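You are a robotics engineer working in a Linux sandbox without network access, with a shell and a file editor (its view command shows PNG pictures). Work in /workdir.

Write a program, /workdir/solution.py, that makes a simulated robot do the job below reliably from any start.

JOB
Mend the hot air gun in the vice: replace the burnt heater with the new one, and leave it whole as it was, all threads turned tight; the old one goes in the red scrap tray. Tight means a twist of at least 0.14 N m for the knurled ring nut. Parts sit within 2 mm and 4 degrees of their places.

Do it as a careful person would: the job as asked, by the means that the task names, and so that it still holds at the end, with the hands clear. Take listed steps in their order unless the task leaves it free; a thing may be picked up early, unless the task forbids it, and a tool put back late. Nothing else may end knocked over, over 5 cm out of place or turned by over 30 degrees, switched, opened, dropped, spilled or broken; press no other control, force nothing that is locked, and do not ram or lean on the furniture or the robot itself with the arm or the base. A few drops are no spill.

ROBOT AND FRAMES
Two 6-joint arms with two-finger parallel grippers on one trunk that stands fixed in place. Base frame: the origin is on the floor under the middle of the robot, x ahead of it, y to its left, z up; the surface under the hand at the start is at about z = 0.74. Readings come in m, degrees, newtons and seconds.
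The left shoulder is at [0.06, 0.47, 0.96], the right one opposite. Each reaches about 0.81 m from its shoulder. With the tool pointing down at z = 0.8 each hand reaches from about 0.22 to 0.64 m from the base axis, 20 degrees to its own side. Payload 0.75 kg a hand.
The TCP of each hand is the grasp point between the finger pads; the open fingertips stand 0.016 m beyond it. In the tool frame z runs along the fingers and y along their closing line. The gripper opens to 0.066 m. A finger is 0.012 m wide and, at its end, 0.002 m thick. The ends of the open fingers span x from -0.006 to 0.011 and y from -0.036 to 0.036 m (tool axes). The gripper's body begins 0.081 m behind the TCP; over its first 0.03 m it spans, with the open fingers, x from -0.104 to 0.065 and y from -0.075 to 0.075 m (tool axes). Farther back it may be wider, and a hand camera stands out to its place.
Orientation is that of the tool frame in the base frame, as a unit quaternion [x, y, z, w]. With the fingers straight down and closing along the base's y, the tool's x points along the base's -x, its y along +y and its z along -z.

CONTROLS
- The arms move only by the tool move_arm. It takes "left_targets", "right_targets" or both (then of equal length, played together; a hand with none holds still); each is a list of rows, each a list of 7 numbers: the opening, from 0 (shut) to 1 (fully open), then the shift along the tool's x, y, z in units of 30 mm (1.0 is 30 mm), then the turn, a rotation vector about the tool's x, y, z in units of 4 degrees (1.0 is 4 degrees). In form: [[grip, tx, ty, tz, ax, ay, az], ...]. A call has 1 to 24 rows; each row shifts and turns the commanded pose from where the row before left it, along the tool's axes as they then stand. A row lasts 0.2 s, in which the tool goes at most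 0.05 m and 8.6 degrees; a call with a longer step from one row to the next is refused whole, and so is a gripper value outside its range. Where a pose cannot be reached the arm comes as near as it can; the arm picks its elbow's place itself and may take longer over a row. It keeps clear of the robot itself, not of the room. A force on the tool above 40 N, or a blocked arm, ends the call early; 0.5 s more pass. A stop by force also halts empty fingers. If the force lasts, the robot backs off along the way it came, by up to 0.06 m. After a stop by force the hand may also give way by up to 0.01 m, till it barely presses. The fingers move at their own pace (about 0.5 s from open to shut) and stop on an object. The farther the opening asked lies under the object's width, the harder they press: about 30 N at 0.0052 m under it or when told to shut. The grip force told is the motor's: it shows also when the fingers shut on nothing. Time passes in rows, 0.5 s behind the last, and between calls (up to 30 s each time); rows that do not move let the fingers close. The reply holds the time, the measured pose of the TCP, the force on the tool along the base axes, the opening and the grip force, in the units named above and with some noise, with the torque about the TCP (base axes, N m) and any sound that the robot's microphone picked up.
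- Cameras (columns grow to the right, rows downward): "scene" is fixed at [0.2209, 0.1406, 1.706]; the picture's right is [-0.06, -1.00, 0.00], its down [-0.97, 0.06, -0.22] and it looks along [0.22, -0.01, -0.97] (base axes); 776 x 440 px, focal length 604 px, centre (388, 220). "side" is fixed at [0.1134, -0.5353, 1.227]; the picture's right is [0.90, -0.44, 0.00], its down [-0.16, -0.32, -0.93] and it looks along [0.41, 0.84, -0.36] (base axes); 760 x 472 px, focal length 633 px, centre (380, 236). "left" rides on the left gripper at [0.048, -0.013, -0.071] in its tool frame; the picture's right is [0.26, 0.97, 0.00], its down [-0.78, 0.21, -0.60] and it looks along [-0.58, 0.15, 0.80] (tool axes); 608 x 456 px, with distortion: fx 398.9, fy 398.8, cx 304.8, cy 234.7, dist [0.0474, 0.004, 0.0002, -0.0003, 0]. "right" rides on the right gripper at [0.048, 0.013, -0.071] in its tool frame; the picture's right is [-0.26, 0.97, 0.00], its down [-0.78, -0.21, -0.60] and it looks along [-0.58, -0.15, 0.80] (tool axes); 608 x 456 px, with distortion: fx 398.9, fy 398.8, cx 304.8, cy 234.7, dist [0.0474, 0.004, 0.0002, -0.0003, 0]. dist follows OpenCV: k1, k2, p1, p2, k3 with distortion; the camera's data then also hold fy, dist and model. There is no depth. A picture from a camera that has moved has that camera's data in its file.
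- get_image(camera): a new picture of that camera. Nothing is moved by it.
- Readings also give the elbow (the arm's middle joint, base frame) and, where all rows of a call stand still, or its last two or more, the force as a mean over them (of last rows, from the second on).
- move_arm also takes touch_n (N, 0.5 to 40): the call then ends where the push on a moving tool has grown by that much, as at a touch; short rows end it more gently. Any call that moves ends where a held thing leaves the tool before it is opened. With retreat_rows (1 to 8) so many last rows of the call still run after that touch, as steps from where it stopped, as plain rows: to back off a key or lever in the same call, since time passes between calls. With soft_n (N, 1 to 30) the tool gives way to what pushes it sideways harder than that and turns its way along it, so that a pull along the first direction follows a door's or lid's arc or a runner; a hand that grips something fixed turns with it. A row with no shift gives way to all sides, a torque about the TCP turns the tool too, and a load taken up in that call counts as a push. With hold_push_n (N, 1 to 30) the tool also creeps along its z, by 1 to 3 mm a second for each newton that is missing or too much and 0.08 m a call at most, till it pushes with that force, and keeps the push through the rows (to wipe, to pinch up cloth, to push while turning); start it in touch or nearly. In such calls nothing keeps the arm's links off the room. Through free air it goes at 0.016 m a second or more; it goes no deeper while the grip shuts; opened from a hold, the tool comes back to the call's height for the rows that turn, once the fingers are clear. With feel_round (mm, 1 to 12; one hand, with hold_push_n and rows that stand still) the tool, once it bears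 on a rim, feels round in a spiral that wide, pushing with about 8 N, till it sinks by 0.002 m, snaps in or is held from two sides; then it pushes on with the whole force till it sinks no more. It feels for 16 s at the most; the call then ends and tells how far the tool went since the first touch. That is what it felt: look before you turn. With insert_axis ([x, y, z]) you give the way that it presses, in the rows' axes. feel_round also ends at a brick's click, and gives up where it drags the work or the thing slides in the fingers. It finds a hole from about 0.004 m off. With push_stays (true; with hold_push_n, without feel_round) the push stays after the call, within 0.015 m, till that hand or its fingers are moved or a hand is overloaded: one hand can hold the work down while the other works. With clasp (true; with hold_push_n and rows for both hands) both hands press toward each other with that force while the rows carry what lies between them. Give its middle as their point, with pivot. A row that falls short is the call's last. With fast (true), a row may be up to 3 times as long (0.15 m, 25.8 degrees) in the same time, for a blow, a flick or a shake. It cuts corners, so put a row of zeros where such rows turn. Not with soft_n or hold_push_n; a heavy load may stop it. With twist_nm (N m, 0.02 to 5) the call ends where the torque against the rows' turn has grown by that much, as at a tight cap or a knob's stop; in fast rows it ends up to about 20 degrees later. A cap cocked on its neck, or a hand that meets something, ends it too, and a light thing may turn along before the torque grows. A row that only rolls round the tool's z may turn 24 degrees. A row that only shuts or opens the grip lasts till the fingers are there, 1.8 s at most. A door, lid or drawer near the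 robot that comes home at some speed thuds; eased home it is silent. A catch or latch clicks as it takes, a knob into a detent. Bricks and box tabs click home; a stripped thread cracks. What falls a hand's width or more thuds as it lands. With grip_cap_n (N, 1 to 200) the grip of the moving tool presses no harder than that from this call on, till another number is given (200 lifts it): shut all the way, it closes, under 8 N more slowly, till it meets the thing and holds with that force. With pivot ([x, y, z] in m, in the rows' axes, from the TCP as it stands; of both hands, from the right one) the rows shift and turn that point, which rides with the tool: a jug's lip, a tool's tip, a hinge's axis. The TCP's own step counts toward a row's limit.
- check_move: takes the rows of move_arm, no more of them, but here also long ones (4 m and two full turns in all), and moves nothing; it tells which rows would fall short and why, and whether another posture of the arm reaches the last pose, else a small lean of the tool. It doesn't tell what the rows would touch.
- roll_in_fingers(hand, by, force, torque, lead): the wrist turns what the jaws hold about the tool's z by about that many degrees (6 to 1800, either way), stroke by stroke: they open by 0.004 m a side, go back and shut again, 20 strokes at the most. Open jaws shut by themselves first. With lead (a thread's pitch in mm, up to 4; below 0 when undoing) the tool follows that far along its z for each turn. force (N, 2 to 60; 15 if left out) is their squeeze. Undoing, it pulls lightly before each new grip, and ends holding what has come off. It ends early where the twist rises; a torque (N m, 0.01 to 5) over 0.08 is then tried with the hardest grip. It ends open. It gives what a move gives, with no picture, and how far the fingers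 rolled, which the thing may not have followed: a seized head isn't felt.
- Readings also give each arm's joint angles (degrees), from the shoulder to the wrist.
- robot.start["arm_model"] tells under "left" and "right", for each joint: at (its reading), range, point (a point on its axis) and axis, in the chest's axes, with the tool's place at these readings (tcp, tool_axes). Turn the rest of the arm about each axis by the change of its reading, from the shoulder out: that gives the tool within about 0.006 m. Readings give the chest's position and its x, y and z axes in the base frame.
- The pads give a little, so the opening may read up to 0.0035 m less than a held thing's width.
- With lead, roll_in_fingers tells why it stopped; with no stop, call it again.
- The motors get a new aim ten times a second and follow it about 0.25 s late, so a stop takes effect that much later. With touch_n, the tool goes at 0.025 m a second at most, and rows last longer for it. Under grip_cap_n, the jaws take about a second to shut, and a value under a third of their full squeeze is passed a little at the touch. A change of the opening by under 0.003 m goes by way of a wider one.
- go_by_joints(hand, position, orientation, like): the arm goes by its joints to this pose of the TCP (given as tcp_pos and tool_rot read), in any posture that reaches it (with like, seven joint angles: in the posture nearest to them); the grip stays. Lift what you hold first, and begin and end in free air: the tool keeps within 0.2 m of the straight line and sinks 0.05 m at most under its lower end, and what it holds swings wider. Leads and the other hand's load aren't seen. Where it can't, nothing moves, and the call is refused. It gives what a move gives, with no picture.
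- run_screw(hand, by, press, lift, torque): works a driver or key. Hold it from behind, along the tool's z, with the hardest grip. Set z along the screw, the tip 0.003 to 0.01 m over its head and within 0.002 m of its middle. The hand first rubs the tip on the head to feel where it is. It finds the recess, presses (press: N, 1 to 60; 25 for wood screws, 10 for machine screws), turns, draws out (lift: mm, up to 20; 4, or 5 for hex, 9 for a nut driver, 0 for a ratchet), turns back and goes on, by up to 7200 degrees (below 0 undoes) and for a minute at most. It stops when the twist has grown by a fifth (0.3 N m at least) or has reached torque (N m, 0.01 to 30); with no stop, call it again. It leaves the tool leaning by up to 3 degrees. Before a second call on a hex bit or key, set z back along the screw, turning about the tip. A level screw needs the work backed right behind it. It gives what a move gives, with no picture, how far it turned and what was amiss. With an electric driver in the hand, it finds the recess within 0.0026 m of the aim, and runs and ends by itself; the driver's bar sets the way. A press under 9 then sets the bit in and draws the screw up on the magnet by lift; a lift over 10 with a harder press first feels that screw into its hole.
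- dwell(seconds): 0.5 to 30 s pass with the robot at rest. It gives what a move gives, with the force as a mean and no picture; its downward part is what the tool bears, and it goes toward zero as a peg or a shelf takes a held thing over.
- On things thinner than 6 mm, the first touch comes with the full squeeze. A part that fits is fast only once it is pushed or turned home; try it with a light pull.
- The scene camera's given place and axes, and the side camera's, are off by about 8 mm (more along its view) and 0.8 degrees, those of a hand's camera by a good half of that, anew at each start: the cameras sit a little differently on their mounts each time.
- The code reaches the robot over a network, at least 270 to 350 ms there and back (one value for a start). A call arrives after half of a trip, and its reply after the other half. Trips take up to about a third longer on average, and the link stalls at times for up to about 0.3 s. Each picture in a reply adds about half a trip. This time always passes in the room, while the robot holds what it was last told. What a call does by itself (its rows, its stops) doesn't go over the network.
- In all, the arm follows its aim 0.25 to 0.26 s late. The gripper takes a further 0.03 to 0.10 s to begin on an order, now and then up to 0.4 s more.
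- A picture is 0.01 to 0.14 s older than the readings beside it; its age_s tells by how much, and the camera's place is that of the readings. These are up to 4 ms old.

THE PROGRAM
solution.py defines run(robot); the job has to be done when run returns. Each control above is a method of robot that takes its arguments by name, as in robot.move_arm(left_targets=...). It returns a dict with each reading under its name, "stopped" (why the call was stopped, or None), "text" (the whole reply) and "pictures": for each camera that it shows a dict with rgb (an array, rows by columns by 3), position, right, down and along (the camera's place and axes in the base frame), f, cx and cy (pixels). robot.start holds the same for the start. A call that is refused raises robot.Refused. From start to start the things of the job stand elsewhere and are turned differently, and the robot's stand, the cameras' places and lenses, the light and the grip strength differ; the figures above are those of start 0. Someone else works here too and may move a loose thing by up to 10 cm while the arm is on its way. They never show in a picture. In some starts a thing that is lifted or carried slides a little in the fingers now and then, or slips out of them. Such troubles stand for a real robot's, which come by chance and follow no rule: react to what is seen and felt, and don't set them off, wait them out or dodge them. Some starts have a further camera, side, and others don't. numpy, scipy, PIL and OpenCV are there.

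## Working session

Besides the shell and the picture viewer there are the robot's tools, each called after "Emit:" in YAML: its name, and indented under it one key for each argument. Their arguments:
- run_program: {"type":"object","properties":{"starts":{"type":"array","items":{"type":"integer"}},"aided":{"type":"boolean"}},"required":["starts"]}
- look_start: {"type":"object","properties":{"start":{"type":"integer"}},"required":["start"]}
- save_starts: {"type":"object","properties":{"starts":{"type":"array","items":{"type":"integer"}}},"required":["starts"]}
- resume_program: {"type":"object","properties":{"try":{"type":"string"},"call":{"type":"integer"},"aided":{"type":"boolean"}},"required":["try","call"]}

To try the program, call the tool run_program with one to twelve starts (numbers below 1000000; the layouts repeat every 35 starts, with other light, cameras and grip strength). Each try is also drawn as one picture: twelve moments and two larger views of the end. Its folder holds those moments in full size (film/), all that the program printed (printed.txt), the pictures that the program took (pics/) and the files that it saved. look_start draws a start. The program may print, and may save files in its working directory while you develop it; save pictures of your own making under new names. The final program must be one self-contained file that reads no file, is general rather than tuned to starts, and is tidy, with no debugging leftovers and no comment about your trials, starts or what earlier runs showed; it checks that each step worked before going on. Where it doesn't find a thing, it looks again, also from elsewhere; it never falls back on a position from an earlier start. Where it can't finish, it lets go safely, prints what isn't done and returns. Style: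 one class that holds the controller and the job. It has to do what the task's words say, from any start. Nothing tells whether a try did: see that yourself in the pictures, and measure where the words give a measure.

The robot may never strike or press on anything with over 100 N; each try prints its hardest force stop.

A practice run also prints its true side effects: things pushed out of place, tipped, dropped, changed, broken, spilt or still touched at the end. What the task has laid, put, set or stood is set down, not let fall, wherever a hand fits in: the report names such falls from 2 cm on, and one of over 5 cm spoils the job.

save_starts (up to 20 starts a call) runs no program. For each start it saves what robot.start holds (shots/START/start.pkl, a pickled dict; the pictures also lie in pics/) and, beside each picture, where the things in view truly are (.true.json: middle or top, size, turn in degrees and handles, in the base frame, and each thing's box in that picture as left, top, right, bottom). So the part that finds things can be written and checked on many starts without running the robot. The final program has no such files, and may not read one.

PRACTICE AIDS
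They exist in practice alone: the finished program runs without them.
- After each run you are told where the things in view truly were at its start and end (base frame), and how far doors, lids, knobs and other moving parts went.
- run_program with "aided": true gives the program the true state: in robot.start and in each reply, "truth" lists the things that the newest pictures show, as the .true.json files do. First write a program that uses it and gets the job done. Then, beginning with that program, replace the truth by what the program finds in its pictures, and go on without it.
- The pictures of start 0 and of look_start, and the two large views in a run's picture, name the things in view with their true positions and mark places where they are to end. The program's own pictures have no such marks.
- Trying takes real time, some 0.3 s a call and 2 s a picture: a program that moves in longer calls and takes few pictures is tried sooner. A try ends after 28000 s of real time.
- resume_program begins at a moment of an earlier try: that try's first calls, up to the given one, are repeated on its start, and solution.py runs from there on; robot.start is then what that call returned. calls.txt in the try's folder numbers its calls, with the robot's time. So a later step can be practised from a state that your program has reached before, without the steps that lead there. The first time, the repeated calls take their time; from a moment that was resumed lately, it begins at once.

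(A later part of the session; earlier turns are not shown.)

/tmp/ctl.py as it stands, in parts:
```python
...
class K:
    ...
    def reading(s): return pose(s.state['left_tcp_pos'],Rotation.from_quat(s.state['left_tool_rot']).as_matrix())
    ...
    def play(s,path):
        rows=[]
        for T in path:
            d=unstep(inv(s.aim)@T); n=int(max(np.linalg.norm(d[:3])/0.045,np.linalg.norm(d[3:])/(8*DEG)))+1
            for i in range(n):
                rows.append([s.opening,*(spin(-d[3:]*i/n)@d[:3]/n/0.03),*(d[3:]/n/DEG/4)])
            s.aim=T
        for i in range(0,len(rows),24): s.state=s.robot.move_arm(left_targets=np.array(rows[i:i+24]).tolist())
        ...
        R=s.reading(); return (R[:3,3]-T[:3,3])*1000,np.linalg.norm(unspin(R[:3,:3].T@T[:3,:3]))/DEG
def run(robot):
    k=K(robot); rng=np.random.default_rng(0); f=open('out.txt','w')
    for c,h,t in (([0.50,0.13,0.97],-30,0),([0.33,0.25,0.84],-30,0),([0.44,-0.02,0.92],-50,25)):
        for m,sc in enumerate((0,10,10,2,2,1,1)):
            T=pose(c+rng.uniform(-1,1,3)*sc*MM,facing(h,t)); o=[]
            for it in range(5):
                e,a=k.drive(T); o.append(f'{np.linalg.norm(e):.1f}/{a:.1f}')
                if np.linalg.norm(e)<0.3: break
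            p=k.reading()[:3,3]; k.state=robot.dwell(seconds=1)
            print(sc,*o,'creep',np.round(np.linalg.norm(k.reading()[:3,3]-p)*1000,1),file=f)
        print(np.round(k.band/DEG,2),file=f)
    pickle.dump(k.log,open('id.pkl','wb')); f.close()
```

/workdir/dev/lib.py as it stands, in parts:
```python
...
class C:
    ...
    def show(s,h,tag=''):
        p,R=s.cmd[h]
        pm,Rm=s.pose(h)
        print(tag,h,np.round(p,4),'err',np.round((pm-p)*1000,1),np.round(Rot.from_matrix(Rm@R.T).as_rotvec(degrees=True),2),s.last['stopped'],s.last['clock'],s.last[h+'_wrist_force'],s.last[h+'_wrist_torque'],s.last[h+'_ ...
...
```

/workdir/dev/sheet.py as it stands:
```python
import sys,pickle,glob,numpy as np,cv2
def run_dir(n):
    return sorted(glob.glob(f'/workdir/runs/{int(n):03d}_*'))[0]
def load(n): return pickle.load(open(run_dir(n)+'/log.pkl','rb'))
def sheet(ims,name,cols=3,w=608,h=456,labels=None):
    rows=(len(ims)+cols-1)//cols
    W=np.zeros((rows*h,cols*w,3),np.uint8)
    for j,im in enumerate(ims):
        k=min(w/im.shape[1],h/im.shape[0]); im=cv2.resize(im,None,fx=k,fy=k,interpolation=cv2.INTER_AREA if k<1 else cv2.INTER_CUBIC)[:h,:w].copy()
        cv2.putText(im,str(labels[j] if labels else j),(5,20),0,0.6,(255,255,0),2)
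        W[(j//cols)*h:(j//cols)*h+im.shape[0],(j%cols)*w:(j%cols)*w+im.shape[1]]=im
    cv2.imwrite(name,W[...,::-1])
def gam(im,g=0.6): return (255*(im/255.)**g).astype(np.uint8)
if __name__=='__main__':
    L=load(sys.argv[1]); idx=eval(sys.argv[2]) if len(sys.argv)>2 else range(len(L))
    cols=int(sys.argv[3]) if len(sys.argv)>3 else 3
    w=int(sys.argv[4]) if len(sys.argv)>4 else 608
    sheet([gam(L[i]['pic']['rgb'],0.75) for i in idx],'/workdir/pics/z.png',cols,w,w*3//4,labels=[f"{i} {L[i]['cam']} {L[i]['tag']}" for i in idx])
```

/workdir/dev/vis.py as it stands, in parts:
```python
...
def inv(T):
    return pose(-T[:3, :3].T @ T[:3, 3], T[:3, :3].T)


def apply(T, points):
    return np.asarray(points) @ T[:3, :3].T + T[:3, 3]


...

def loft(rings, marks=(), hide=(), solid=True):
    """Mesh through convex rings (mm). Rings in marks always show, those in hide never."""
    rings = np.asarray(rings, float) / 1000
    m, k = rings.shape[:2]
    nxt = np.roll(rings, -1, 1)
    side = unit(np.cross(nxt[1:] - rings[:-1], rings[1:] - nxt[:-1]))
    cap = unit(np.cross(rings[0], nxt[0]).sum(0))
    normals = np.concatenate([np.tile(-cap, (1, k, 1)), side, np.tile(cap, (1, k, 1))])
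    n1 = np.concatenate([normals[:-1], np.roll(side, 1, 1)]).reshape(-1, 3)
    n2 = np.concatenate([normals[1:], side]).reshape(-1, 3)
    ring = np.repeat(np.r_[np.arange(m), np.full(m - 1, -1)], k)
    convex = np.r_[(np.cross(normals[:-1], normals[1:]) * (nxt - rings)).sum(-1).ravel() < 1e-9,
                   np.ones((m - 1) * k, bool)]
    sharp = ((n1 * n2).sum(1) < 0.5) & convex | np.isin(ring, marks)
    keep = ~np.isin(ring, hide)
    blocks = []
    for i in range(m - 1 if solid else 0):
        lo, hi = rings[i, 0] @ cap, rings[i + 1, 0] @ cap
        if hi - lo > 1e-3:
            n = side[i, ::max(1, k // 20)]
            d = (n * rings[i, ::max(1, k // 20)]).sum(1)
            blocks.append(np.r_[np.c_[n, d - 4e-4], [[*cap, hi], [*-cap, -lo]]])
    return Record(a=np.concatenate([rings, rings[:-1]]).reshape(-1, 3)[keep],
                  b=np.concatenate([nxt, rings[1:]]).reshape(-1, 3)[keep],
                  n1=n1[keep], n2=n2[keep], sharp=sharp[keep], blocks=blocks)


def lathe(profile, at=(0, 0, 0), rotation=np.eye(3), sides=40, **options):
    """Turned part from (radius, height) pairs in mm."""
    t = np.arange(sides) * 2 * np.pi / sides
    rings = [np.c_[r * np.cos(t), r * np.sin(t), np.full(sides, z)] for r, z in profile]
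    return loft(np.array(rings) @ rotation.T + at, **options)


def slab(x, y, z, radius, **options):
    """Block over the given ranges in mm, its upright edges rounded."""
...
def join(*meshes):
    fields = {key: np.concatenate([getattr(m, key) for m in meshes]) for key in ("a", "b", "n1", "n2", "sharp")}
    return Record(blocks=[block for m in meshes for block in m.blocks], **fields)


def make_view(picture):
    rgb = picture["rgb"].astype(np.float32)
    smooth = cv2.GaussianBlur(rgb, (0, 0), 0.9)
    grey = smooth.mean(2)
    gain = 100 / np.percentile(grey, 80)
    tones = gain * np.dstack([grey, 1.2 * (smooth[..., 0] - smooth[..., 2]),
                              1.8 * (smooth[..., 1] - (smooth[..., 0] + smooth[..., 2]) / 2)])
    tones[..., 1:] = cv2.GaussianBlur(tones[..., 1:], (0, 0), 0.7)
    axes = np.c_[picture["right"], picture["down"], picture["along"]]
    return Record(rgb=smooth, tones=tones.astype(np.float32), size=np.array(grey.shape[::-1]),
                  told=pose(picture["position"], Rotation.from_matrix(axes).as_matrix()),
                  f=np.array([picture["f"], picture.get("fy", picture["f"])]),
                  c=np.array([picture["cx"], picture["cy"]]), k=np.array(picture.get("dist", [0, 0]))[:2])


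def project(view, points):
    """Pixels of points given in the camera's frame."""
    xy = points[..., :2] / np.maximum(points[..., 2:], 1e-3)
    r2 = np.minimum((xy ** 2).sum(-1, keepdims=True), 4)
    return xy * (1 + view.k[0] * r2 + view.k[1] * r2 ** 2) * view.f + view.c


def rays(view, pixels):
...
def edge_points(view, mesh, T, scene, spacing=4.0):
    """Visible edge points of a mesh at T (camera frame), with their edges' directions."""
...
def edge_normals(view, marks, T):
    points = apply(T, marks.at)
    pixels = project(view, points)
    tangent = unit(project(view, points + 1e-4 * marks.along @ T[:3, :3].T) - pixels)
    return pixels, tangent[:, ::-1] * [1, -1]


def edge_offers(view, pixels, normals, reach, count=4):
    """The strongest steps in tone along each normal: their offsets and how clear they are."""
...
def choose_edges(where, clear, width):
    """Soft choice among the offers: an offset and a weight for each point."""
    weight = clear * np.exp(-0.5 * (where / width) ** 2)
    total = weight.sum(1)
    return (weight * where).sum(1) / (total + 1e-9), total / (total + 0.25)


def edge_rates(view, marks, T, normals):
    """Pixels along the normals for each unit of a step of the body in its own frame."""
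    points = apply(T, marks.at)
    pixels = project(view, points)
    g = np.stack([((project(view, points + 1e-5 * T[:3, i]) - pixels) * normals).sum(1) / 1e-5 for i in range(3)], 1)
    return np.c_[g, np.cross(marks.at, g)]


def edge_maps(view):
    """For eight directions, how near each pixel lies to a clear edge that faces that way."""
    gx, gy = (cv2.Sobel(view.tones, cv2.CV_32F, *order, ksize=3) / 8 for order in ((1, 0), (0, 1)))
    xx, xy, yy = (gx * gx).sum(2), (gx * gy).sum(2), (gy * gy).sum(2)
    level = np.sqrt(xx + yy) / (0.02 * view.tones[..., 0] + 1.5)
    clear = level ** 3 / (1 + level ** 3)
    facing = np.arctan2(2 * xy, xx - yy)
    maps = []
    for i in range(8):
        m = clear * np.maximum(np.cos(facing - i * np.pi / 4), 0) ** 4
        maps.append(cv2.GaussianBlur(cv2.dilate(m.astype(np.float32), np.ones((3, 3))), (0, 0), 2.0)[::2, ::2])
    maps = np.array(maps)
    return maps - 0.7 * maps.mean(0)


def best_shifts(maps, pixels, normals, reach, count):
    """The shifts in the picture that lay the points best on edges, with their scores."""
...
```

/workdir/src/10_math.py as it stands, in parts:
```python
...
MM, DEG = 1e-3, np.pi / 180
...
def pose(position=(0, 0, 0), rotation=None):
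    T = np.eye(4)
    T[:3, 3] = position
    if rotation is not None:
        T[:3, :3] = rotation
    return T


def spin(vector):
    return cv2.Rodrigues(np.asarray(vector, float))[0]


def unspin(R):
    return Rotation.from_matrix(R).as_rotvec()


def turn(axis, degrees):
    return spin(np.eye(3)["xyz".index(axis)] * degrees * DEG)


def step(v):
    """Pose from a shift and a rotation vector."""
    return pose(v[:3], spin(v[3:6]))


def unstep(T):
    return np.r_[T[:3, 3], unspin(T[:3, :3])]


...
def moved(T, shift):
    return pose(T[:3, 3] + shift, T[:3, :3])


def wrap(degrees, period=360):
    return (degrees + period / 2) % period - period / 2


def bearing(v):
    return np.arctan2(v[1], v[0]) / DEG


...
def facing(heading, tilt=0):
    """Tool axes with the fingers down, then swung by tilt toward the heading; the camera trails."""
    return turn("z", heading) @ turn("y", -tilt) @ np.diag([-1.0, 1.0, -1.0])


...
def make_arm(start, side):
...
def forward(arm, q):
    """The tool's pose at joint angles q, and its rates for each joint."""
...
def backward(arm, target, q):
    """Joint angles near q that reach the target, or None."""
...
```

```bash
cd /workdir; python3 - <<'E'
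s=open('/tmp/ctl.py').read()
s=s[:s.index('def run(robot)')]+'''
def run(robot):
    k=K(robot); out=[]
    k.play([pose([0.46,0.26,0.93],facing(-30))]); T=pose([0.46,0.26,0.9],facing(-30)); k.play([T]); R=turn('z',-28)
    for v,n in (([0,0,-.3],25),([0,.25,0],25),([0,-.25,0],25),([.3,0,0],35),([-.3,0,0],35)):
        for m in range(n):
            T=moved(T,R@v*MM); k.play([T]); A=k.reading()
            out.append(np.r_[R.T@T[:3,3]*1000,R.T@A[:3,3]*1000,R.T@unspin(A[:3,:3]@T[:3,:3].T)/DEG,R.T@k.state['left_wrist_force']])
    pickle.dump(out,open('id.pkl','wb'))
'''
open('solution.py','w').write(s)
E
cat > /tmp/a.py <<'E'
import pickle,numpy as np,cv2,glob,sys
f=glob.glob(f'runs/{sys.argv[1]}_*/id.pkl')[0]
o=np.array(pickle.load(open(f,'rb'))); o[:,3:6]-=o[0,:3]; o[:,:3]-=o[0,:3]
W=np.full((900,1500,3),255,np.uint8)
for j in range(3):
    for c,col,s in((j,(0,0,0),13),(3+j,(0,0,255),13),(6+j,(255,0,0),60),(9+j,(0,160,0),6)):
        P=np.c_[np.arange(len(o))*10+20,j*300+160-o[:,c]*s].astype(np.int32); cv2.polylines(W,[P],False,col)
        if c==3+j:
            for p in P: cv2.circle(W,tuple(int(v) for v in p),2,col,-1)
cv2.imwrite('pics/z.png',W)
E
```

```text
(no output)
```

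Emit:
run_program:
  starts: [0]
  aided: true

```text
start 0: the program ran to its end; ended at 152 s after 147 calls; force stops 0; side effects: none; picture: runs/014_start0/film.png
truly, at the start (base frame, m): steel heater tube middle [0.455, 0.105, 0.891], turned -90.0 degrees; new heater middle [0.421, -0.043, 0.782], turned -74.0 degrees; knurled ring nut middle [0.455, 0.105, 0.85], turned -90.0 degrees; scrap top [0.465, 0.275, 0.744], turned -87.0 degrees; earpiece middle [0.373, -0.163, 0.754], turned -95.0 degrees; heater stand middle [0.421, -0.043, 0.753], turned -74.0 degrees; red scrap tray middle [0.465, 0.275, 0.754], turned -87.0 degrees; wide camera middle [0.433, -0.163, 0.755], turned -98.0 degrees; main camera middle [0.373, -0.225, 0.755], turned -84.0 degrees; main board middle [0.433, -0.221, 0.754], turned -87.0 degrees; front camera middle [0.373, -0.283, 0.754], turned -86.0 degrees; small parts board middle [0.445, -0.225, 0.746], turned -90.0 degrees; main board cover middle [0.505, -0.195, 0.752], turned -93.0 degrees; copper shield can middle [0.433, -0.283, 0.752], turned -94.0 degrees; vibration motor middle [0.505, -0.275, 0.754], turned -90.0 degrees
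truly, at the end (base frame, m): steel heater tube middle [0.455, 0.105, 0.891], turned -90.0 degrees; new heater middle [0.421, -0.043, 0.782], turned -74.0 degrees; knurled ring nut middle [0.455, 0.105, 0.85], turned -90.0 degrees; scrap top [0.465, 0.275, 0.744], turned -87.0 degrees; red scrap tray middle [0.465, 0.275, 0.754], turned -87.0 degrees; hot air gun leaflet middle [0.703, 0.036, 0.873], turned -101.0 degrees; earpiece middle [0.373, -0.163, 0.754], turned -95.0 degrees; heater stand middle [0.421, -0.043, 0.753], turned -74.0 degrees; wide camera middle [0.433, -0.163, 0.755], turned -98.0 degrees; main camera middle [0.373, -0.225, 0.755], turned -84.0 degrees; main board middle [0.433, -0.221, 0.754], turned -87.0 degrees; front camera middle [0.373, -0.283, 0.754], turned -86.0 degrees; small parts board middle [0.445, -0.225, 0.746], turned -90.0 degrees; main board cover middle [0.505, -0.195, 0.752], turned -93.0 degrees; copper shield can middle [0.433, -0.283, 0.752], turned -94.0 degrees; vibration motor middle [0.505, -0.275, 0.754], turned -90.0 degrees
```

```bash
cd /workdir; python3 /tmp/a.py 014
```

```text
(no output)
```

View /workdir/pics/z.png

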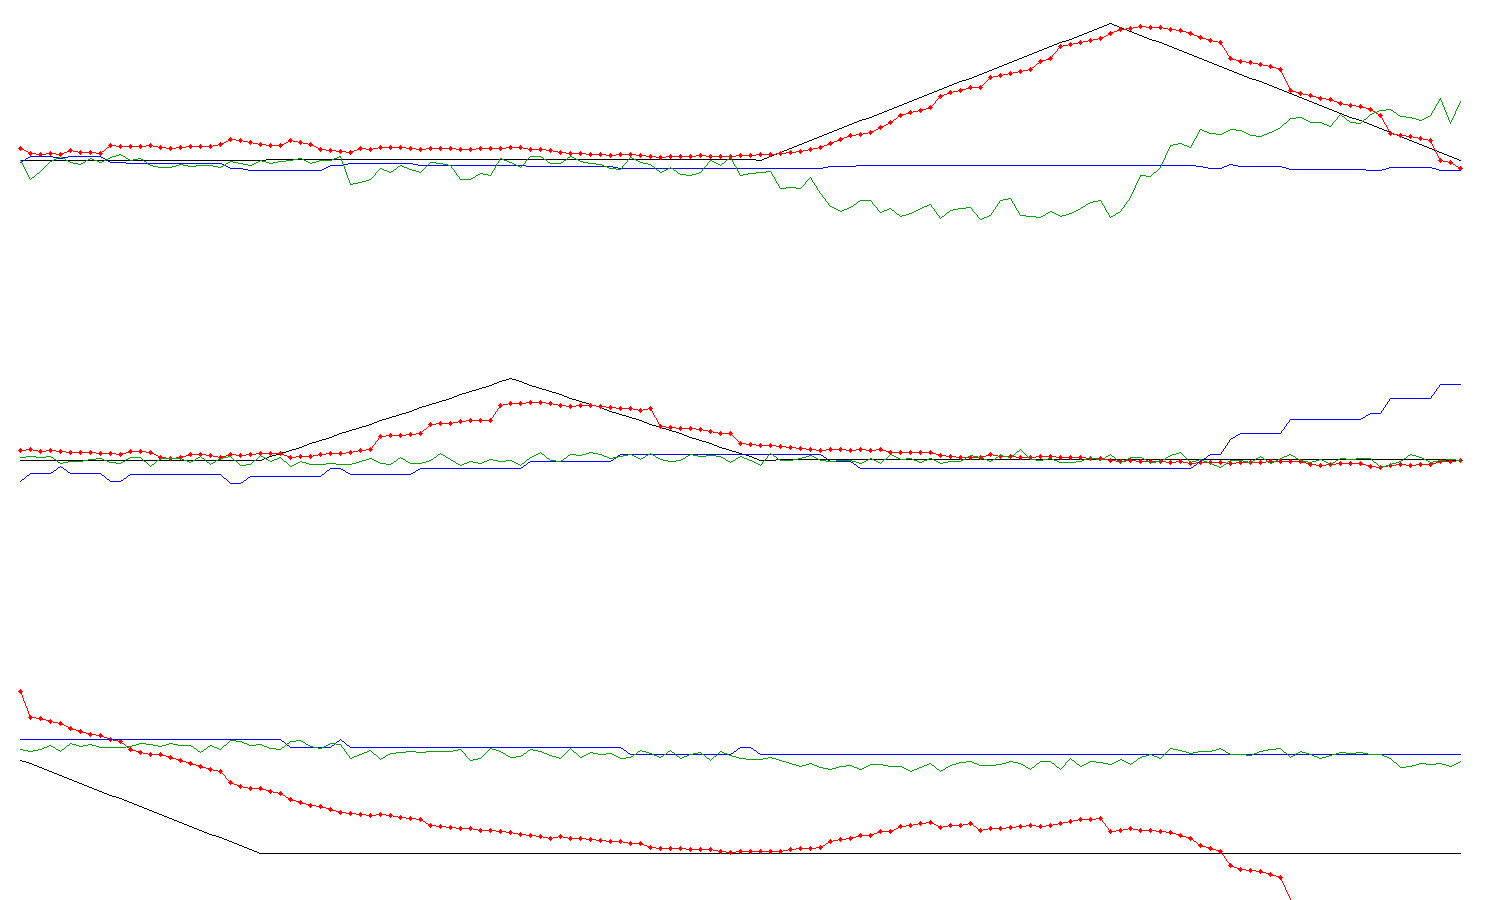

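```bash
cd /workdir; cat > /tmp/b.py <<'E'
import pickle,numpy as np,cv2,glob,sys
np.set_printoptions(suppress=True,precision=2,linewidth=200)
for s in (0,1,5):
    o=pickle.load(open(f'runs/010_start{s}/id.pkl','rb'))
    lag=np.degrees([x['qc']-x['q'] for x in o]); tau=np.array([x['J'].T@x['F'] for x in o])
    for j in range(6):
        X=np.c_[lag[:,j],np.ones(len(o))]; c=np.linalg.lstsq(X,tau[:,j],rcond=None)[0]; print(s,j,'k Nm/rad',round(-c[0]*57.3),'zero',round(-c[1]/c[0],2),'res Nm',(tau[:,j]-X@c).std().round(2),'deg',abs((tau[:,j]-X@c).std()/c[0]).round(2))
E
python3 /tmp/b.py
```

```text
0 0 k Nm/rad 44 zero -0.11 res Nm 0.2 deg 0.26
0 1 k Nm/rad 82 zero -0.23 res Nm 0.36 deg 0.25
0 2 k Nm/rad 160 zero 0.08 res Nm 0.58 deg 0.21
0 3 k Nm/rad 32 zero 0.16 res Nm 0.12 deg 0.22
0 4 k Nm/rad 49 zero -0.23 res Nm 0.37 deg 0.43
0 5 k Nm/rad 8 zero -0.15 res Nm 0.03 deg 0.22
1 0 k Nm/rad 28 zero -0.03 res Nm 0.2 deg 0.42
1 1 k Nm/rad 87 zero -0.22 res Nm 0.39 deg 0.26
1 2 k Nm/rad 116 zero 0.07 res Nm 0.73 deg 0.36
1 3 k Nm/rad 28 zero 0.12 res Nm 0.11 deg 0.23
1 4 k Nm/rad 53 zero -0.33 res Nm 0.36 deg 0.39
1 5 k Nm/rad 4 zero -0.24 res Nm 0.04 deg 0.57
5 0 k Nm/rad 37 zero -0.03 res Nm 0.23 deg 0.35
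5 1 k Nm/rad 73 zero -0.25 res Nm 0.33 deg 0.26
5 2 k Nm/rad 104 zero 0.09 res Nm 0.59 deg 0.33
5 3 k Nm/rad 28 zero 0.29 res Nm 0.12 deg 0.26
5 4 k Nm/rad 33 zero -0.22 res Nm 0.3 deg 0.52
5 5 k Nm/rad 7 zero -0.14 res Nm 0.04 deg 0.38
```

```bash
cd /workdir; python3 - <<'E'
s=open('dev/vis.py').read()
a=s.index('def loft('); b=s.index('def make_view(')
mesh=s[a:b]; vis=s[b:]
open('src/20_mesh.py','w').write('# ---------------------------------------------------------------- shapes\n\n'+mesh.rstrip()+'\n')
open('src/40_vision.py','w').write('# ---------------------------------------------------------------- pictures\n\n'+vis.rstrip()+'\n')
E
cat > src/30_models.py <<'E'
def vice_shape():
    across = turn("x", 90)
    screws = [lathe([(4.2, 11.39), (4.2, 11.4), (1.8, 12.1)], (x, y, 0), sides=16, marks=(1, 2), hide=(0,), solid=False)
              for x in (-26, 26) for y in (-50, 50)]
    jaws = [slab((-22, 22), y, (9.6, 55.4), 3, hide=(0,)) for y in ((18.7, 36.5), (-36.5, -18.7))]
    return join(slab((-38, 38), (-62, 62), (0, 9.6), 8), *screws, *jaws,
                lathe([(10.8, 60.3), (10.8, 67.9)], (0, 0, 36), across, sides=24),
                lathe([(3.8, 36.5), (3.8, 60.3)], (0, 0, 36), across, sides=24, hide=(0, 1)),
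                lathe([(15.2, 18), (16.8, 93), (18.1, 96), (18.1, 96.8), (13.8, 96.81), (13.8, 105.5)],
                      hide=(0, 1, 4, 5)),
                lathe([(13.8, 105.5), (13.8, 111), (11.65, 111.01)], hide=(0,), marks=(2,), solid=False),
                slab((-7.5, 7.5), (-8.5, 8.5), (105.9, 106), 3, hide=(0,)),
                slab((-3.2, 3.2), (-6.2, 6.2), (105.9, 106), 0.05, hide=(0,)))


def heater_shape():
    holes = [lathe([(1.28, 66.39), (1.28, 66.4)], (4 * np.sin(a), 4 * np.cos(a), 0), sides=10, hide=(0,), solid=False)
             for a in np.arange(6) * np.pi / 3]
    return join(slab((-2.6, 2.6), (-5.6, 5.6), (0, 8.3), 0.05, hide=(1,)), *holes,
                lathe([(9, 8.3), (9, 17.3), (8.55, 17.31), (8.55, 62.7), (7.55, 62.71), (7.55, 66)],
                      marks=(1,), hide=(2, 4)))


def stand_shape():
    return join(slab((-85, 85), (-25, 25), (0, 5.7), 6),
                *[slab((x - 13, x + 13), (-15, 15), (5.7, 16.6), 3, marks=(0,)) for x in (0, 60)],
                slab((56.8, 63.2), (-6.2, 6.2), (16.5, 16.6), 0.05, hide=(0,)),
                lathe([(8, 5.7), (8, 25)], (-60, 0, 0), sides=24))


def tray_shape():
    return join(slab((-50, 50), (-65, 65), (0, 28), 8, solid=False), slab((-50, 50), (-65, 65), (0, 4), 8, hide=(0, 1)))


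def finger_shape(side, sections):
    """A finger from (z, x from, x to, y at each of these on the inner face, y outside) sections."""
    rings = np.array([[(x1, side * y1, z), (x1, side * out, z), (x0, side * out, z), (x0, side * y0, z)]
                      for z, x0, x1, y0, y1, out in sections], float)
    mesh = loft(rings if side > 0 else rings[:, ::-1], hide=(0,))
    mesh.sharp[:] = False
    return mesh


SHAPES = {
    "vice": vice_shape(), "stand": stand_shape(), "tray": tray_shape(), "old": heater_shape(), "new": heater_shape(),
    "nut": lathe([(17.9, 0), (17.9, 14.3), (11.55, 14.31)], marks=(2,)),
    "tube": lathe([(13.5, 2), (13.5, 3.5), (11.1, 3.51), (11.1, 63.6), (4.7, 75.6), (4.7, 86), (3.8, 86.01)],
                  marks=(6,), hide=(2, 4)),
    **{name: finger_shape(side, [(-14, -11.3, 15.1, 2.8, 0, 14.6), (16, -1, 9, 0, 0, 1.8)])
       for name, side in (("finger a", -1), ("finger b", 1))}}
FINGER_SHADOWS = {
    name: finger_shape(side, [(-62, -30, 40, 5, 5, 38), (-28, -18.5, 20, 2.3, 2.3, 23), (17.5, -2.5, 10.5, -1.2, -1.2, 3.3)])
    for name, side in (("finger a", -1), ("finger b", 1))}
E
cat > dev/build.py <<'E'
import glob,sys
def text(): return '\n\n\n'.join(open(f).read().strip('\n') if not f.split('/')[-1].startswith(('6','7','8')) else '@@'+open(f).read().strip('\n') for f in sorted(glob.glob('/workdir/src/*.py'))).replace('\n\n\n@@','\n\n')+'\n'
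open('/workdir/dev/main.py','w').write(text())
E
python3 dev/build.py; cat > /tmp/c.py <<'E'
import sys,pickle,json; sys.path.insert(0,'/workdir/dev')
from main import *
from sheet import *
ims=[]
for s in range(0,35,3):
    st=pickle.load(open(f'shots/{s}/start.pkl','rb')); p=st['pictures']['scene']; v=make_view(p)
    tr={t['name']:t for t in json.load(open(f'shots/{s}/pics/000_scene.true.json'))['things']}
    c=project(v,apply(inv(v.told),[0.45,0.12,0.74])).astype(int)
    im=np.pad(p['rgb'],((200,200),(200,200),(0,0)))[c[1]+200-150:c[1]+200+110,c[0]+200-200:c[0]+200+200]
    ims.append(im)
sheet(ims,'pics/z.png',4,400,260,labels=list(range(0,35,3)))
E
python3 /tmp/c.py
```

```text
(no output)
```

View /workdir/pics/z.png

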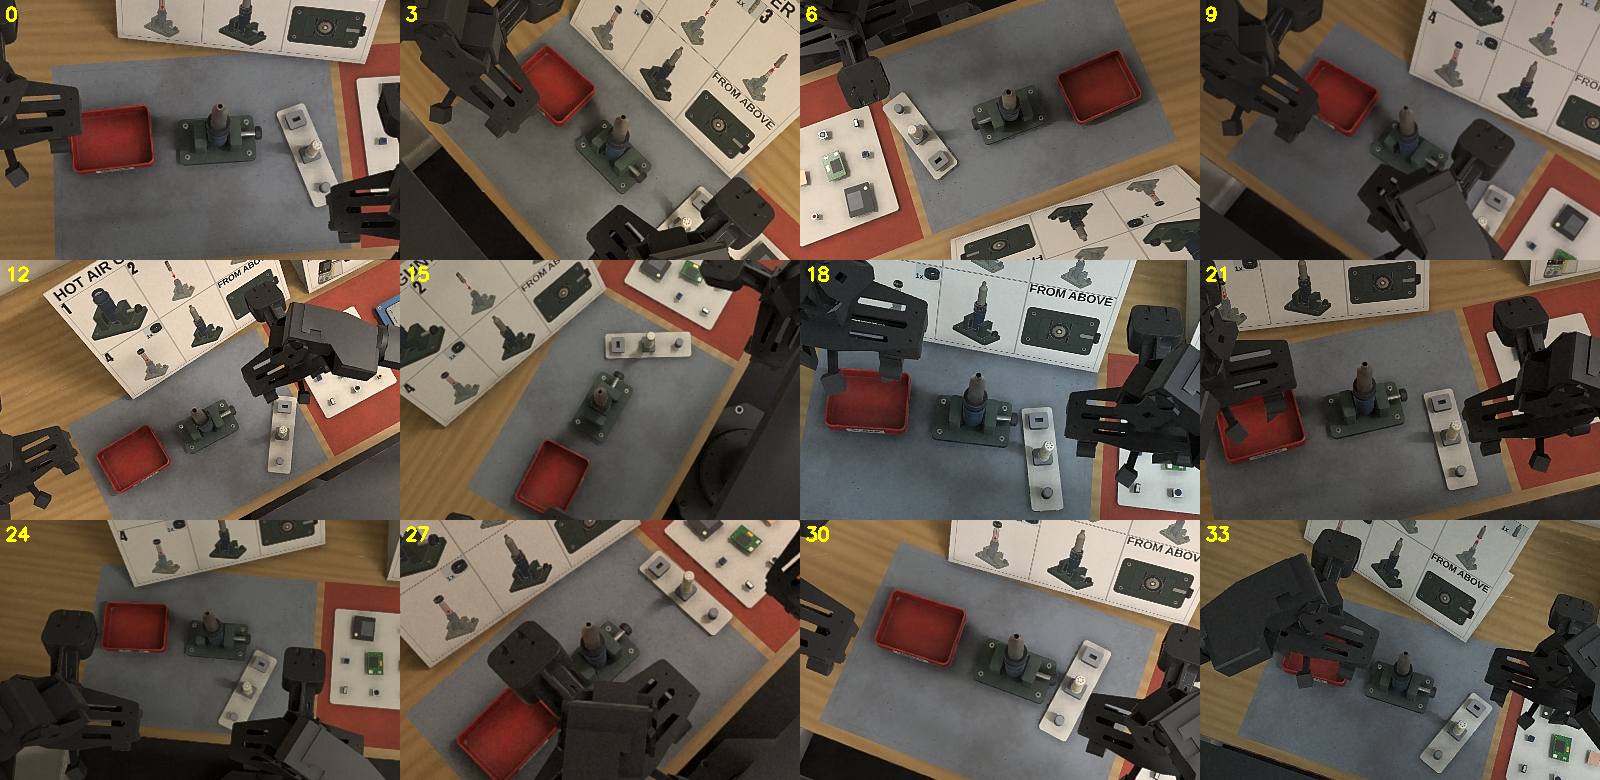

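```bash
cd /workdir; cat > src/50_class.py <<'E'
# ---------------------------------------------------------------- the job

SLOTS = ["hand", "left", "scene", "vice", "tray", "stand", "tube", "nut", "old", "new", "finger a", "finger b"]


class GiveUp(Exception):
    """A step could not be done."""


class HeaterSwap:
    """Controller and job. All poses live in one tree with a common covariance that pictures correct."""

    def __init__(self, robot):
        self.robot = robot
        self.state = robot.start
        self.arms = {side: make_arm(robot.start, side) for side in ("left", "right")}
        self.aims = {side: arm.tool for side, arm in self.arms.items()}
        self.opening = 1.0
        self.told = self.arms["left"].tool
        self.last_seen_from = None
        self.mount = inv(self.told) @ make_view(robot.start["pictures"]["left"]).told
        self.things = {}
        self.doubt = np.zeros((6 * len(SLOTS),) * 2)
        self.define("hand", None, np.eye(4), 5, 3.5)
        self.define("left", "hand", self.mount, (4, 4, 7), 0.5)
        self.define("scene", None, make_view(robot.start["pictures"]["scene"]).told, (6, 6, 12), 0.7)
E
cat > src/60_estimate.py <<'E'
    # ------------------------------------------------------------ knowing where things are

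    @staticmethod
    def slot(name):
        return slice(6 * SLOTS.index(name), 6 * SLOTS.index(name) + 6)

    def define(self, name, parent, T, millimetres, degrees):
        """Sets a thing's pose in its parent's frame and, along its own axes, how unsure that is."""
        self.things[name] = Record(parent=parent, pose=T)
        self.doubt[self.slot(name)] = self.doubt[:, self.slot(name)] = 0
        self.loosen(name, millimetres, degrees)

    def loosen(self, name, millimetres, degrees):
        spread = np.r_[np.ones(3) * millimetres * MM, np.ones(3) * degrees * DEG]
        self.doubt[self.slot(name), self.slot(name)] += np.diag(spread ** 2)

    def where(self, name, change=None):
        """True pose in the base frame. The hand's entry holds how far it lies from its reading."""
        if name is None:
            return np.eye(4)
        thing = self.things[name]
        T = thing.pose if change is None else thing.pose @ step(change[self.slot(name)])
        if name == "hand":
            return pose(self.told[:3, 3] + T[:3, 3], T[:3, :3] @ self.told[:3, :3])
        return self.where(thing.parent, change) @ T

    def accept(self, fit):
        for name, thing in self.things.items():
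            thing.pose = thing.pose @ step(fit.change[self.slot(name)])
        self.doubt = fit.doubt

    def in_view(self, view, name, change=None):
        return inv(self.where(view.camera, change)) @ self.where(name, change)

    def outlines(self, view, names, change=None, spacing=4.0):
        """The edge points that each named thing should show."""
        solid = {name: SHAPES[name] for name in self.things if name in SHAPES and name not in FINGER_SHADOWS}
        if view.camera == "left" and not FINGER_SHADOWS.keys() & names:
            solid.update(FINGER_SHADOWS)
        scene = [(shape, self.in_view(view, name, change)) for name, shape in solid.items()]
        marks = {name: edge_points(view, SHAPES[name], self.in_view(view, name, change), scene, spacing)
                 for name in names}
        return {name: points for name, points in marks.items() if len(points.at) >= 5}

    def fit(self, view, names, tries=4):
        """The change of all poses that best lays the named things on the picture's edges, with its score."""
        marks = self.outlines(view, names, spacing=5.0)
        if sum(len(points.at) for points in marks.values()) < 15:
            return Record(score=0.0, scores={})
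        values, vectors = np.linalg.eigh(self.doubt)
        root = vectors[:, values > 1e-12] * np.sqrt(values[values > 1e-12])
        poses = {name: self.in_view(view, name) for name in names}
        gains = {name: np.array([unstep(inv(T) @ self.in_view(view, name, 1e-3 * column)) for column in root.T]).T / 1e-3
                 for name, T in poses.items()}
        pixels, normals = map(np.concatenate, zip(*(edge_normals(view, marks[name], poses[name]) for name in marks)))
        sway = np.array([np.concatenate([edge_rates(view, marks[name], poses[name], way) @ gains[name]
                                         for name in marks]).mean(0) for way in np.eye(2)])
        spread = sway @ sway.T + 0.5 * np.eye(2)
        reach = np.clip(3.5 * np.sqrt(np.linalg.eigvalsh(spread)[1]), 4, 130)
        starts = [sway.T @ np.linalg.solve(spread, shift)
                  for shift, _ in best_shifts(view.maps, pixels, normals, reach, tries)]
        return max((self.refine(view, names, root, gains, start) for start in starts), key=lambda fit: fit.score)

    def refine(self, view, names, root, gains, start):
        """Draws the outlines onto nearby edges, ever more narrowly; start counts in standard deviations."""
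        u = start
        for i, width in enumerate((5, 4, 3, 2.2, 1.6, 1.2, 1, 1, 1)):
            if i in (0, 3, 7):
                marks = self.outlines(view, names, root @ u)
            normal, pull, weights = np.eye(len(u)), -u, {}
            for name, points in marks.items():
                T = self.in_view(view, name, root @ u)
                pixels, normals = edge_normals(view, points, T)
                offsets, weights[name] = choose_edges(*edge_offers(view, pixels, normals, int(2.5 * width + 1)), width)
                rates = edge_rates(view, points, T, normals) @ gains[name]
                weighted = rates.T * weights[name] / (2 * (1 + width) ** 2)
                normal, pull = normal + weighted @ rates, pull + weighted @ offsets
            u = u + np.linalg.solve(normal, pull)
        every = np.concatenate([np.zeros(8), *weights.values()])
        return Record(change=root @ u, doubt=root @ np.linalg.solve(normal, root.T), strain=u @ u,
                      score=every.mean() - 0.002 * u @ u, count=len(every) - 8,
                      scores={name: w.sum() / (len(w) + 4) for name, w in weights.items()})

    def candidates(self, view, name, stances, area):
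        """Poses on the table at which a thing's outline matches the picture, best first."""
        eye, shape = self.where(view.camera), SHAPES[name]
        tile = 0.12 * (eye[2, 3] - TABLE)
        xs, ys = (np.linspace(low + tile / 2, high - tile / 2, int((high - low) / tile) + 1) for low, high in area)
        found = []
        for spot, stance in ((np.array([x, y, TABLE]), stance) for x in xs for y in ys for stance in stances):
            T = inv(eye) @ moved(stance, spot)
            origin = project(view, T[:3, 3])
            if not ((origin > 0) & (origin < view.size)).all():
                continue
            marks = edge_points(view, shape, T, [(shape, T)], 5.0)
            if len(marks.at) < 15:
                continue
            reach = 0.7 * tile * view.f[0] / T[2, 3]
            for shift, score in best_shifts(view.maps, *edge_normals(view, marks, T), reach, 2):
                ray = eye[:3, :3] @ rays(view, origin + shift)
                position = eye[:3, 3] + ray * (TABLE + stance[2, 3] - eye[2, 3]) / ray[2]
                found.append((score, pose(position, stance[:3, :3])))
        chosen = []
        for score, T in sorted(found, key=lambda entry: -entry[0]):
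            if len(chosen) < 6 and all(np.linalg.norm(T[:3, 3] - other[:3, 3]) > 0.02 for _, other in chosen):
                chosen.append((score, T))
        return chosen
E
python3 - <<'E'
s=open('/workdir/src/40_vision.py').read()
s=s.replace("def make_view(picture):","def make_view(picture, camera=None):")
s=s.replace("return Record(rgb=smooth, tones=tones.astype(np.float32), size","return Record(camera=camera, rgb=smooth, tones=tones, maps=edge_maps(tones), size")
s=s.replace("    tones = gain * np.dstack([grey, 1.2 * (smooth[..., 0] - smooth[..., 2]),\n                              1.8 * (smooth[..., 1] - (smooth[..., 0] + smooth[..., 2]) / 2)])","    red, green, blue = np.moveaxis(smooth, 2, 0)\n    tones = (gain * np.dstack([grey, 1.2 * (red - blue), 1.8 * (green - (red + blue) / 2)])).astype(np.float32)")
s=s.replace("def edge_maps(view):","def edge_maps(tones):").replace("cv2.Sobel(view.tones","cv2.Sobel(tones").replace("(0.02 * view.tones[..., 0] + 1.5)","(0.02 * tones[..., 0] + 1.5)")
open('/workdir/src/40_vision.py','w').write(s)
E
python3 dev/build.py; cat > /tmp/c.py <<'E'
import sys,pickle,json,time; sys.path.insert(0,'/workdir/dev')
from main import *
np.set_printoptions(suppress=True,precision=2,linewidth=200)
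for s in eval(sys.argv[1]):
    st=pickle.load(open(f'shots/{s}/start.pkl','rb')); J=HeaterSwap(Record(start=st)); v=make_view(st['pictures']['scene'],'scene')
    tr={}
    for c in ('side','left','right','scene'): tr.update({t['name']:t for t in json.load(open(f'shots/{s}/pics/000_{c}.true.json'))['things']})
    o=[]; t0=time.time()
    for n,tn in (('vice','steel heater tube'),('stand','heater stand'),('tray','red scrap tray')):
        if tn not in tr: continue
        res=[]
        for sc,T in J.candidates(v,n,[pose(rotation=turn('z',a)) for a in range(0,180,10)],((0.22,0.64),(-0.22,0.52))):
            J.define(n,None,T,(4,4,1),(.1,.1,6)); f=J.fit(v,[n],1)
            res.append((f.score,sc,np.linalg.norm(T[:2,3]-tr[tn]['centre'][:2])<0.03))
        del J.things[n]
        g=[r for r in res if r[2]]; b=[r for r in res if not r[2]]
        o.append(f"{n} {np.array(max(g)[:2]) if g else None} vs {np.array(max(b)[:2])}")
    print(s,*o,round(time.time()-t0))
E
python3 /tmp/c.py "range(0,35,3)"
```

```text
0 vice [0.7  0.36] vs [0.45 0.24] stand [0.74 0.49] vs [0.52 0.32] tray [0.66 0.6 ] vs [0.5 0.4] 2
3 vice [0.68 0.34] vs [0.45 0.24] stand None vs [0.48 0.35] tray [0.65 0.52] vs [0.57 0.43] 2
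6 vice [0.69 0.37] vs [0.45 0.26] stand [0.77 0.5 ] vs [0.53 0.36] tray [0.74 0.72] vs [0.56 0.45] 2
9 vice [0.61 0.27] vs [0.44 0.25] stand None vs [0.51 0.33] tray [0.6  0.45] vs [0.53 0.4 ] 2
12 vice [0.68 0.34] vs [0.53 0.25] stand [0.67 0.43] vs [0.63 0.33] tray [0.71 0.65] vs [0.58 0.5 ] 2
15 vice [0.7  0.33] vs [0.47 0.23] stand [0.74 0.52] vs [0.45 0.3 ] tray [0.72 0.63] vs [0.6  0.42] 2
18 vice [0.74 0.37] vs [0.48 0.25] stand [0.79 0.54] vs [0.62 0.33] tray [0.65 0.58] vs [0.56 0.45] 2
21 vice [0.71 0.33] vs [0.49 0.24] stand [0.78 0.51] vs [0.78 0.34] tray [0.56 0.57] vs [0.67 0.54] 2
24 vice [0.68 0.32] vs [0.47 0.26] stand [0.64 0.38] vs [0.47 0.37] tray [0.68 0.71] vs [0.6 0.4] 2
27 vice [0.64 0.27] vs [0.51 0.26] stand [0.77 0.54] vs [0.75 0.35] tray [0.65 0.61] vs [0.59 0.46] 2
30 vice [0.69 0.34] vs [0.43 0.25] stand [0.66 0.46] vs [0.63 0.35] tray [0.72 0.69] vs [0.6  0.47] 2
33 vice [0.7  0.34] vs [0.5  0.22] stand [0.68 0.47] vs [0.63 0.32] tray None vs [0.58 0.5 ] 2
```

```bash
cd /workdir; cat > src/61_see.py <<'E'
    def picture(self, camera="left"):
        view = make_view(self.robot.get_image(camera=camera)["pictures"][camera], camera)
        if camera == "left":
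            self.told = view.told @ inv(self.mount)
            q = self.joints()
            if self.last_seen_from is not None:
                way = np.linalg.norm((q - self.last_seen_from) * [1, 1, 1, 1, 1, 0.1])
                self.loosen("hand", min(0.2 + 5 * way, 4), min(0.1 + 2 * way, 2))
            self.last_seen_from = q
            for name, side in (("finger a", -1), ("finger b", 1)):
                self.define(name, "hand", pose([0, side * self.gap() / 2, 0]), 0.15, 0.05)
        return view

    def see(self, view, *names, least=0.45):
        """Corrects the poses if the picture shows the named things about where they are expected."""
        fit = self.fit(view, names)
        if fit.score >= least:
            self.accept(fit)
        return fit.score >= least

    def colour(self, view, name, points):
        """Median colour at points (mm) of a thing."""
        pixels = project(view, apply(self.in_view(view, name), np.array(points) * MM))
        x, y = np.clip(np.round(pixels), 0, view.size - 1).astype(int).T
        return np.median(view.rgb[y, x], 0) + 1

    def right_colour(self, view, name):
        inside, around, test = COLOURS[name]
        return test(self.colour(view, name, inside), self.colour(view, name, around))

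    def search(self, view, name, stances, area=WORK_AREA):
        """Looks for a thing on the table all over the picture; sets its pose if it is there."""
        former, doubt = self.things.get(name), self.doubt.copy()
        best, best_score = None, 0.5
        for T in self.candidates(view, name, stances, area):
            self.define(name, None, T, (4, 4, 1), (0.1, 0.1, 6))
            fit = self.fit(view, [name], tries=1)
            if fit.score > best_score:
                self.things[name].pose = T = inv(np.eye(4)) @ self.where(view.camera) @ self.in_view(view, name, fit.change)
                if self.right_colour(view, name):
                    best, best_score = T, fit.score
        del self.things[name]
        self.doubt = doubt
        return best
E
cat > src/70_move.py <<'E'
    # ------------------------------------------------------------ moving

    def reading(self, side="left"):
        return pose(self.state[f"{side}_tcp_pos"], Rotation.from_quat(self.state[f"{side}_tool_rot"]).as_matrix())

    def joints(self, side="left"):
        arm = self.arms[side]
        coarse = np.radians(self.state[f"{side}_joint angles"])[arm.used]
        fine = backward(arm, self.reading(side), coarse)
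        return coarse if fine is None else fine

    def gap(self):
        return self.state["left_finger_gap"]

    def to_reading(self, T):
        """What the arm reads when the hand truly is at T."""
        error = self.things["hand"].pose
        return pose(T[:3, 3] - error[:3, 3], error[:3, :3].T @ T[:3, :3])

    def solve(self, target, side="left", bend=8):
        """Joint angles for a reading, with the elbow bent at least so many degrees, or None."""
        arm = self.arms[side]
        outward = bearing(target[:3, 3] - arm.points[0])
        q = backward(arm, target, np.radians([-outward, 25, 80, 0, 70, bearing(target[:3, 1]) - 90 - outward]))
        if q is None:
            return None
        q[5] = wrap(q[5] / DEG) * DEG
        inside = (q > arm.limits[:, 0] + 4 * DEG) & (q < arm.limits[:, 1] - 4 * DEG)
        return q if inside.all() and q[2] > bend * DEG else None

    def lead(self, q, way):
        """How far the aim must run ahead of each joint to drag it that way (-1 to 1) against friction."""
        arm = self.arms["left"]
        back, ahead = FRICTION.copy()
        back[1] *= np.linalg.norm((forward(arm, q)[0][:3, 3] - arm.points[0])[:2])
        return way * np.where(way < 0, back, ahead)

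    def play(self, path, side="left", **options):
        """Sends aims, one or more rows each. Returns whether the arm ran through them without a stop."""
        rows, opening = [], self.opening if side == "left" else 1.0
        for T in path:
            change = unstep(inv(self.aims[side]) @ T)
            roll_only = abs(change[:5]).max() < 1e-7
            n = int(max(np.linalg.norm(change[:3]) / 0.045, np.linalg.norm(change[3:]) / DEG / (23 if roll_only else 8))) + 1
            rows += [[opening, *(spin(-change[3:] * i / n) @ change[:3] / n / 0.03), *(change[3:] / n / DEG / 4)]
                     for i in range(n)]
            self.aims[side] = T
        for i in range(0, len(rows), 24):
            self.state = self.robot.move_arm(**{f"{side}_targets": np.round(rows[i:i + 24], 7).tolist()}, **options)
            self.told = self.reading()
            if self.state["stopped"]:
                self.aims[side] = self.reading(side)
                return False
        return True

    def drive(self, target, pace=0.03, side="left"):
        """Moves along a straight line to a reading, by pace metres a row."""
        arm, start, first = self.arms[side], self.reading(side), self.joints(side)
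        last = self.solve(target, side)
        if last is None:
            raise GiveUp("a pose is out of reach")
        shift = target[:3, 3] - start[:3, 3]
        n = int(max(np.linalg.norm(shift) / pace, abs(last - first).max() / (7 * DEG))) + 1
        path, before = [], first
        for share in np.linspace(0, 1, n + 1)[1:]:
            q = first + share * (last - first)
            straight = backward(arm, pose(start[:3, 3] + share * shift, forward(arm, q)[0][:3, :3]), q)
            q = q if straight is None else straight
            lead = self.lead(q, np.clip((q - before) * n / (0.15 * DEG), -1, 1)) if side == "left" else 0
            if not path:
                path.append(forward(arm, first + 0.8 * lead)[0])
            path.append(forward(arm, q + lead)[0])
            before = q
        return self.play(path + path[-1:] * 2 + [target], side)

    def settle(self, target, tolerance, rounds=8):
        """Lets the joints creep the last bit to a reading."""
        arm, goal, summed = self.arms["left"], self.solve(target), np.zeros(6)
        for i in range(rounds):
            off = unstep(inv(self.reading()) @ target)
            if np.linalg.norm(off[:3]) + 0.04 * np.linalg.norm(off[3:]) < tolerance:
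                break
            error = goal - self.joints()
            summed = np.where(error * summed < 0, 0, summed) + i * 0.1 * np.clip(error, -0.3 * DEG, 0.3 * DEG)
            lead = 0.85 * self.lead(goal, np.clip(error / (0.08 * DEG), -1, 1)) + summed
            if not self.play([forward(arm, goal + lead)[0]] * 6):
                return False
        return self.aims["left"] is target or self.play([target])

    def go(self, T, tolerance=None, pace=0.03):
        """Takes the hand to a true pose."""
        target = self.to_reading(T)
        if tolerance and np.linalg.norm(unstep(inv(self.reading()) @ target) * [1, 1, 1, 0.1, 0.1, 0.1]) < 2.5 * MM:
            return self.settle(target, tolerance)
        return self.drive(target, pace) and (not tolerance or self.settle(target, tolerance))

    def set_gap(self, metres, **options):
        self.opening = min(metres / 0.066, 1.0)
        self.play([self.aims["left"]], **options)
E
python3 - <<'E'
s=open('/workdir/src/50_class.py').read()
s=s.replace('''

class GiveUp''','''
WORK_AREA = ((0.22, 0.64), (-0.22, 0.52))
FRICTION = np.radians([[0.17, 3.9, 0.45, 0.25, 0.45, 0.2], [0.17, 0.5, 0.55, 0.25, 0.25, 0.2]])


class GiveUp''')
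open('/workdir/src/50_class.py','w').write(s)
s=open('/workdir/src/60_estimate.py').read()
s=s.replace("np.linalg.norm(T[:3, 3] - other[:3, 3]) > 0.02 for _, other in chosen","np.linalg.norm(T[:3, 3] - other[:3, 3]) > 0.02 for other in chosen").replace("chosen.append((score, T))","chosen.append(T)").replace("for score, T in sorted","for _, T in sorted")
open('/workdir/src/60_estimate.py','w').write(s)
E
python3 dev/build.py
cat > solution.py <<'E'
import sys; sys.path.insert(0,'/workdir/dev')
from main import *
import pickle
def run(robot):
    k=HeaterSwap(robot); rng=np.random.default_rng(0); f=open('out.txt','w')
    k.drive(pose([0.27,-0.35,1.05],facing(0)),side='right')
    k.drive(pose([0.3,0.47,1.0],facing(0)))
    pics={'scene':robot.get_image(camera='scene')}
    k.drive(pose([0.36,0.2,0.96],facing(-40)))
    for g in (0.066,0.04,0.014):
        k.set_gap(g); pics[g]=(robot.get_image(camera='left'),{a:b for a,b in k.state.items() if a!='pictures'})
    pickle.dump((robot.start,pics),open('p.pkl','wb'))
    for c,h,t in (([0.36,0.25,0.84],-30,0),([0.56,0.35,0.88],-15,0),([0.36,0.25,0.92],-50,25)):
        for m,sc in enumerate((0,10,10,2,1)):
            T=pose(c+rng.uniform(-1,1,3)*sc*MM,facing(h,t)); t0=k.state['clock']
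            e=lambda: np.round(unstep(inv(T)@k.reading())*np.r_[[1000]*3,[57.3]*3],1)
            if sc>2 or sc==0: k.drive(T); print(sc,e(),end=' ',file=f)
            k.settle(T,0.0004,12); print(e(),round(k.state['clock']-t0),file=f)
    f.close()
E
```

```text
(no output)
```

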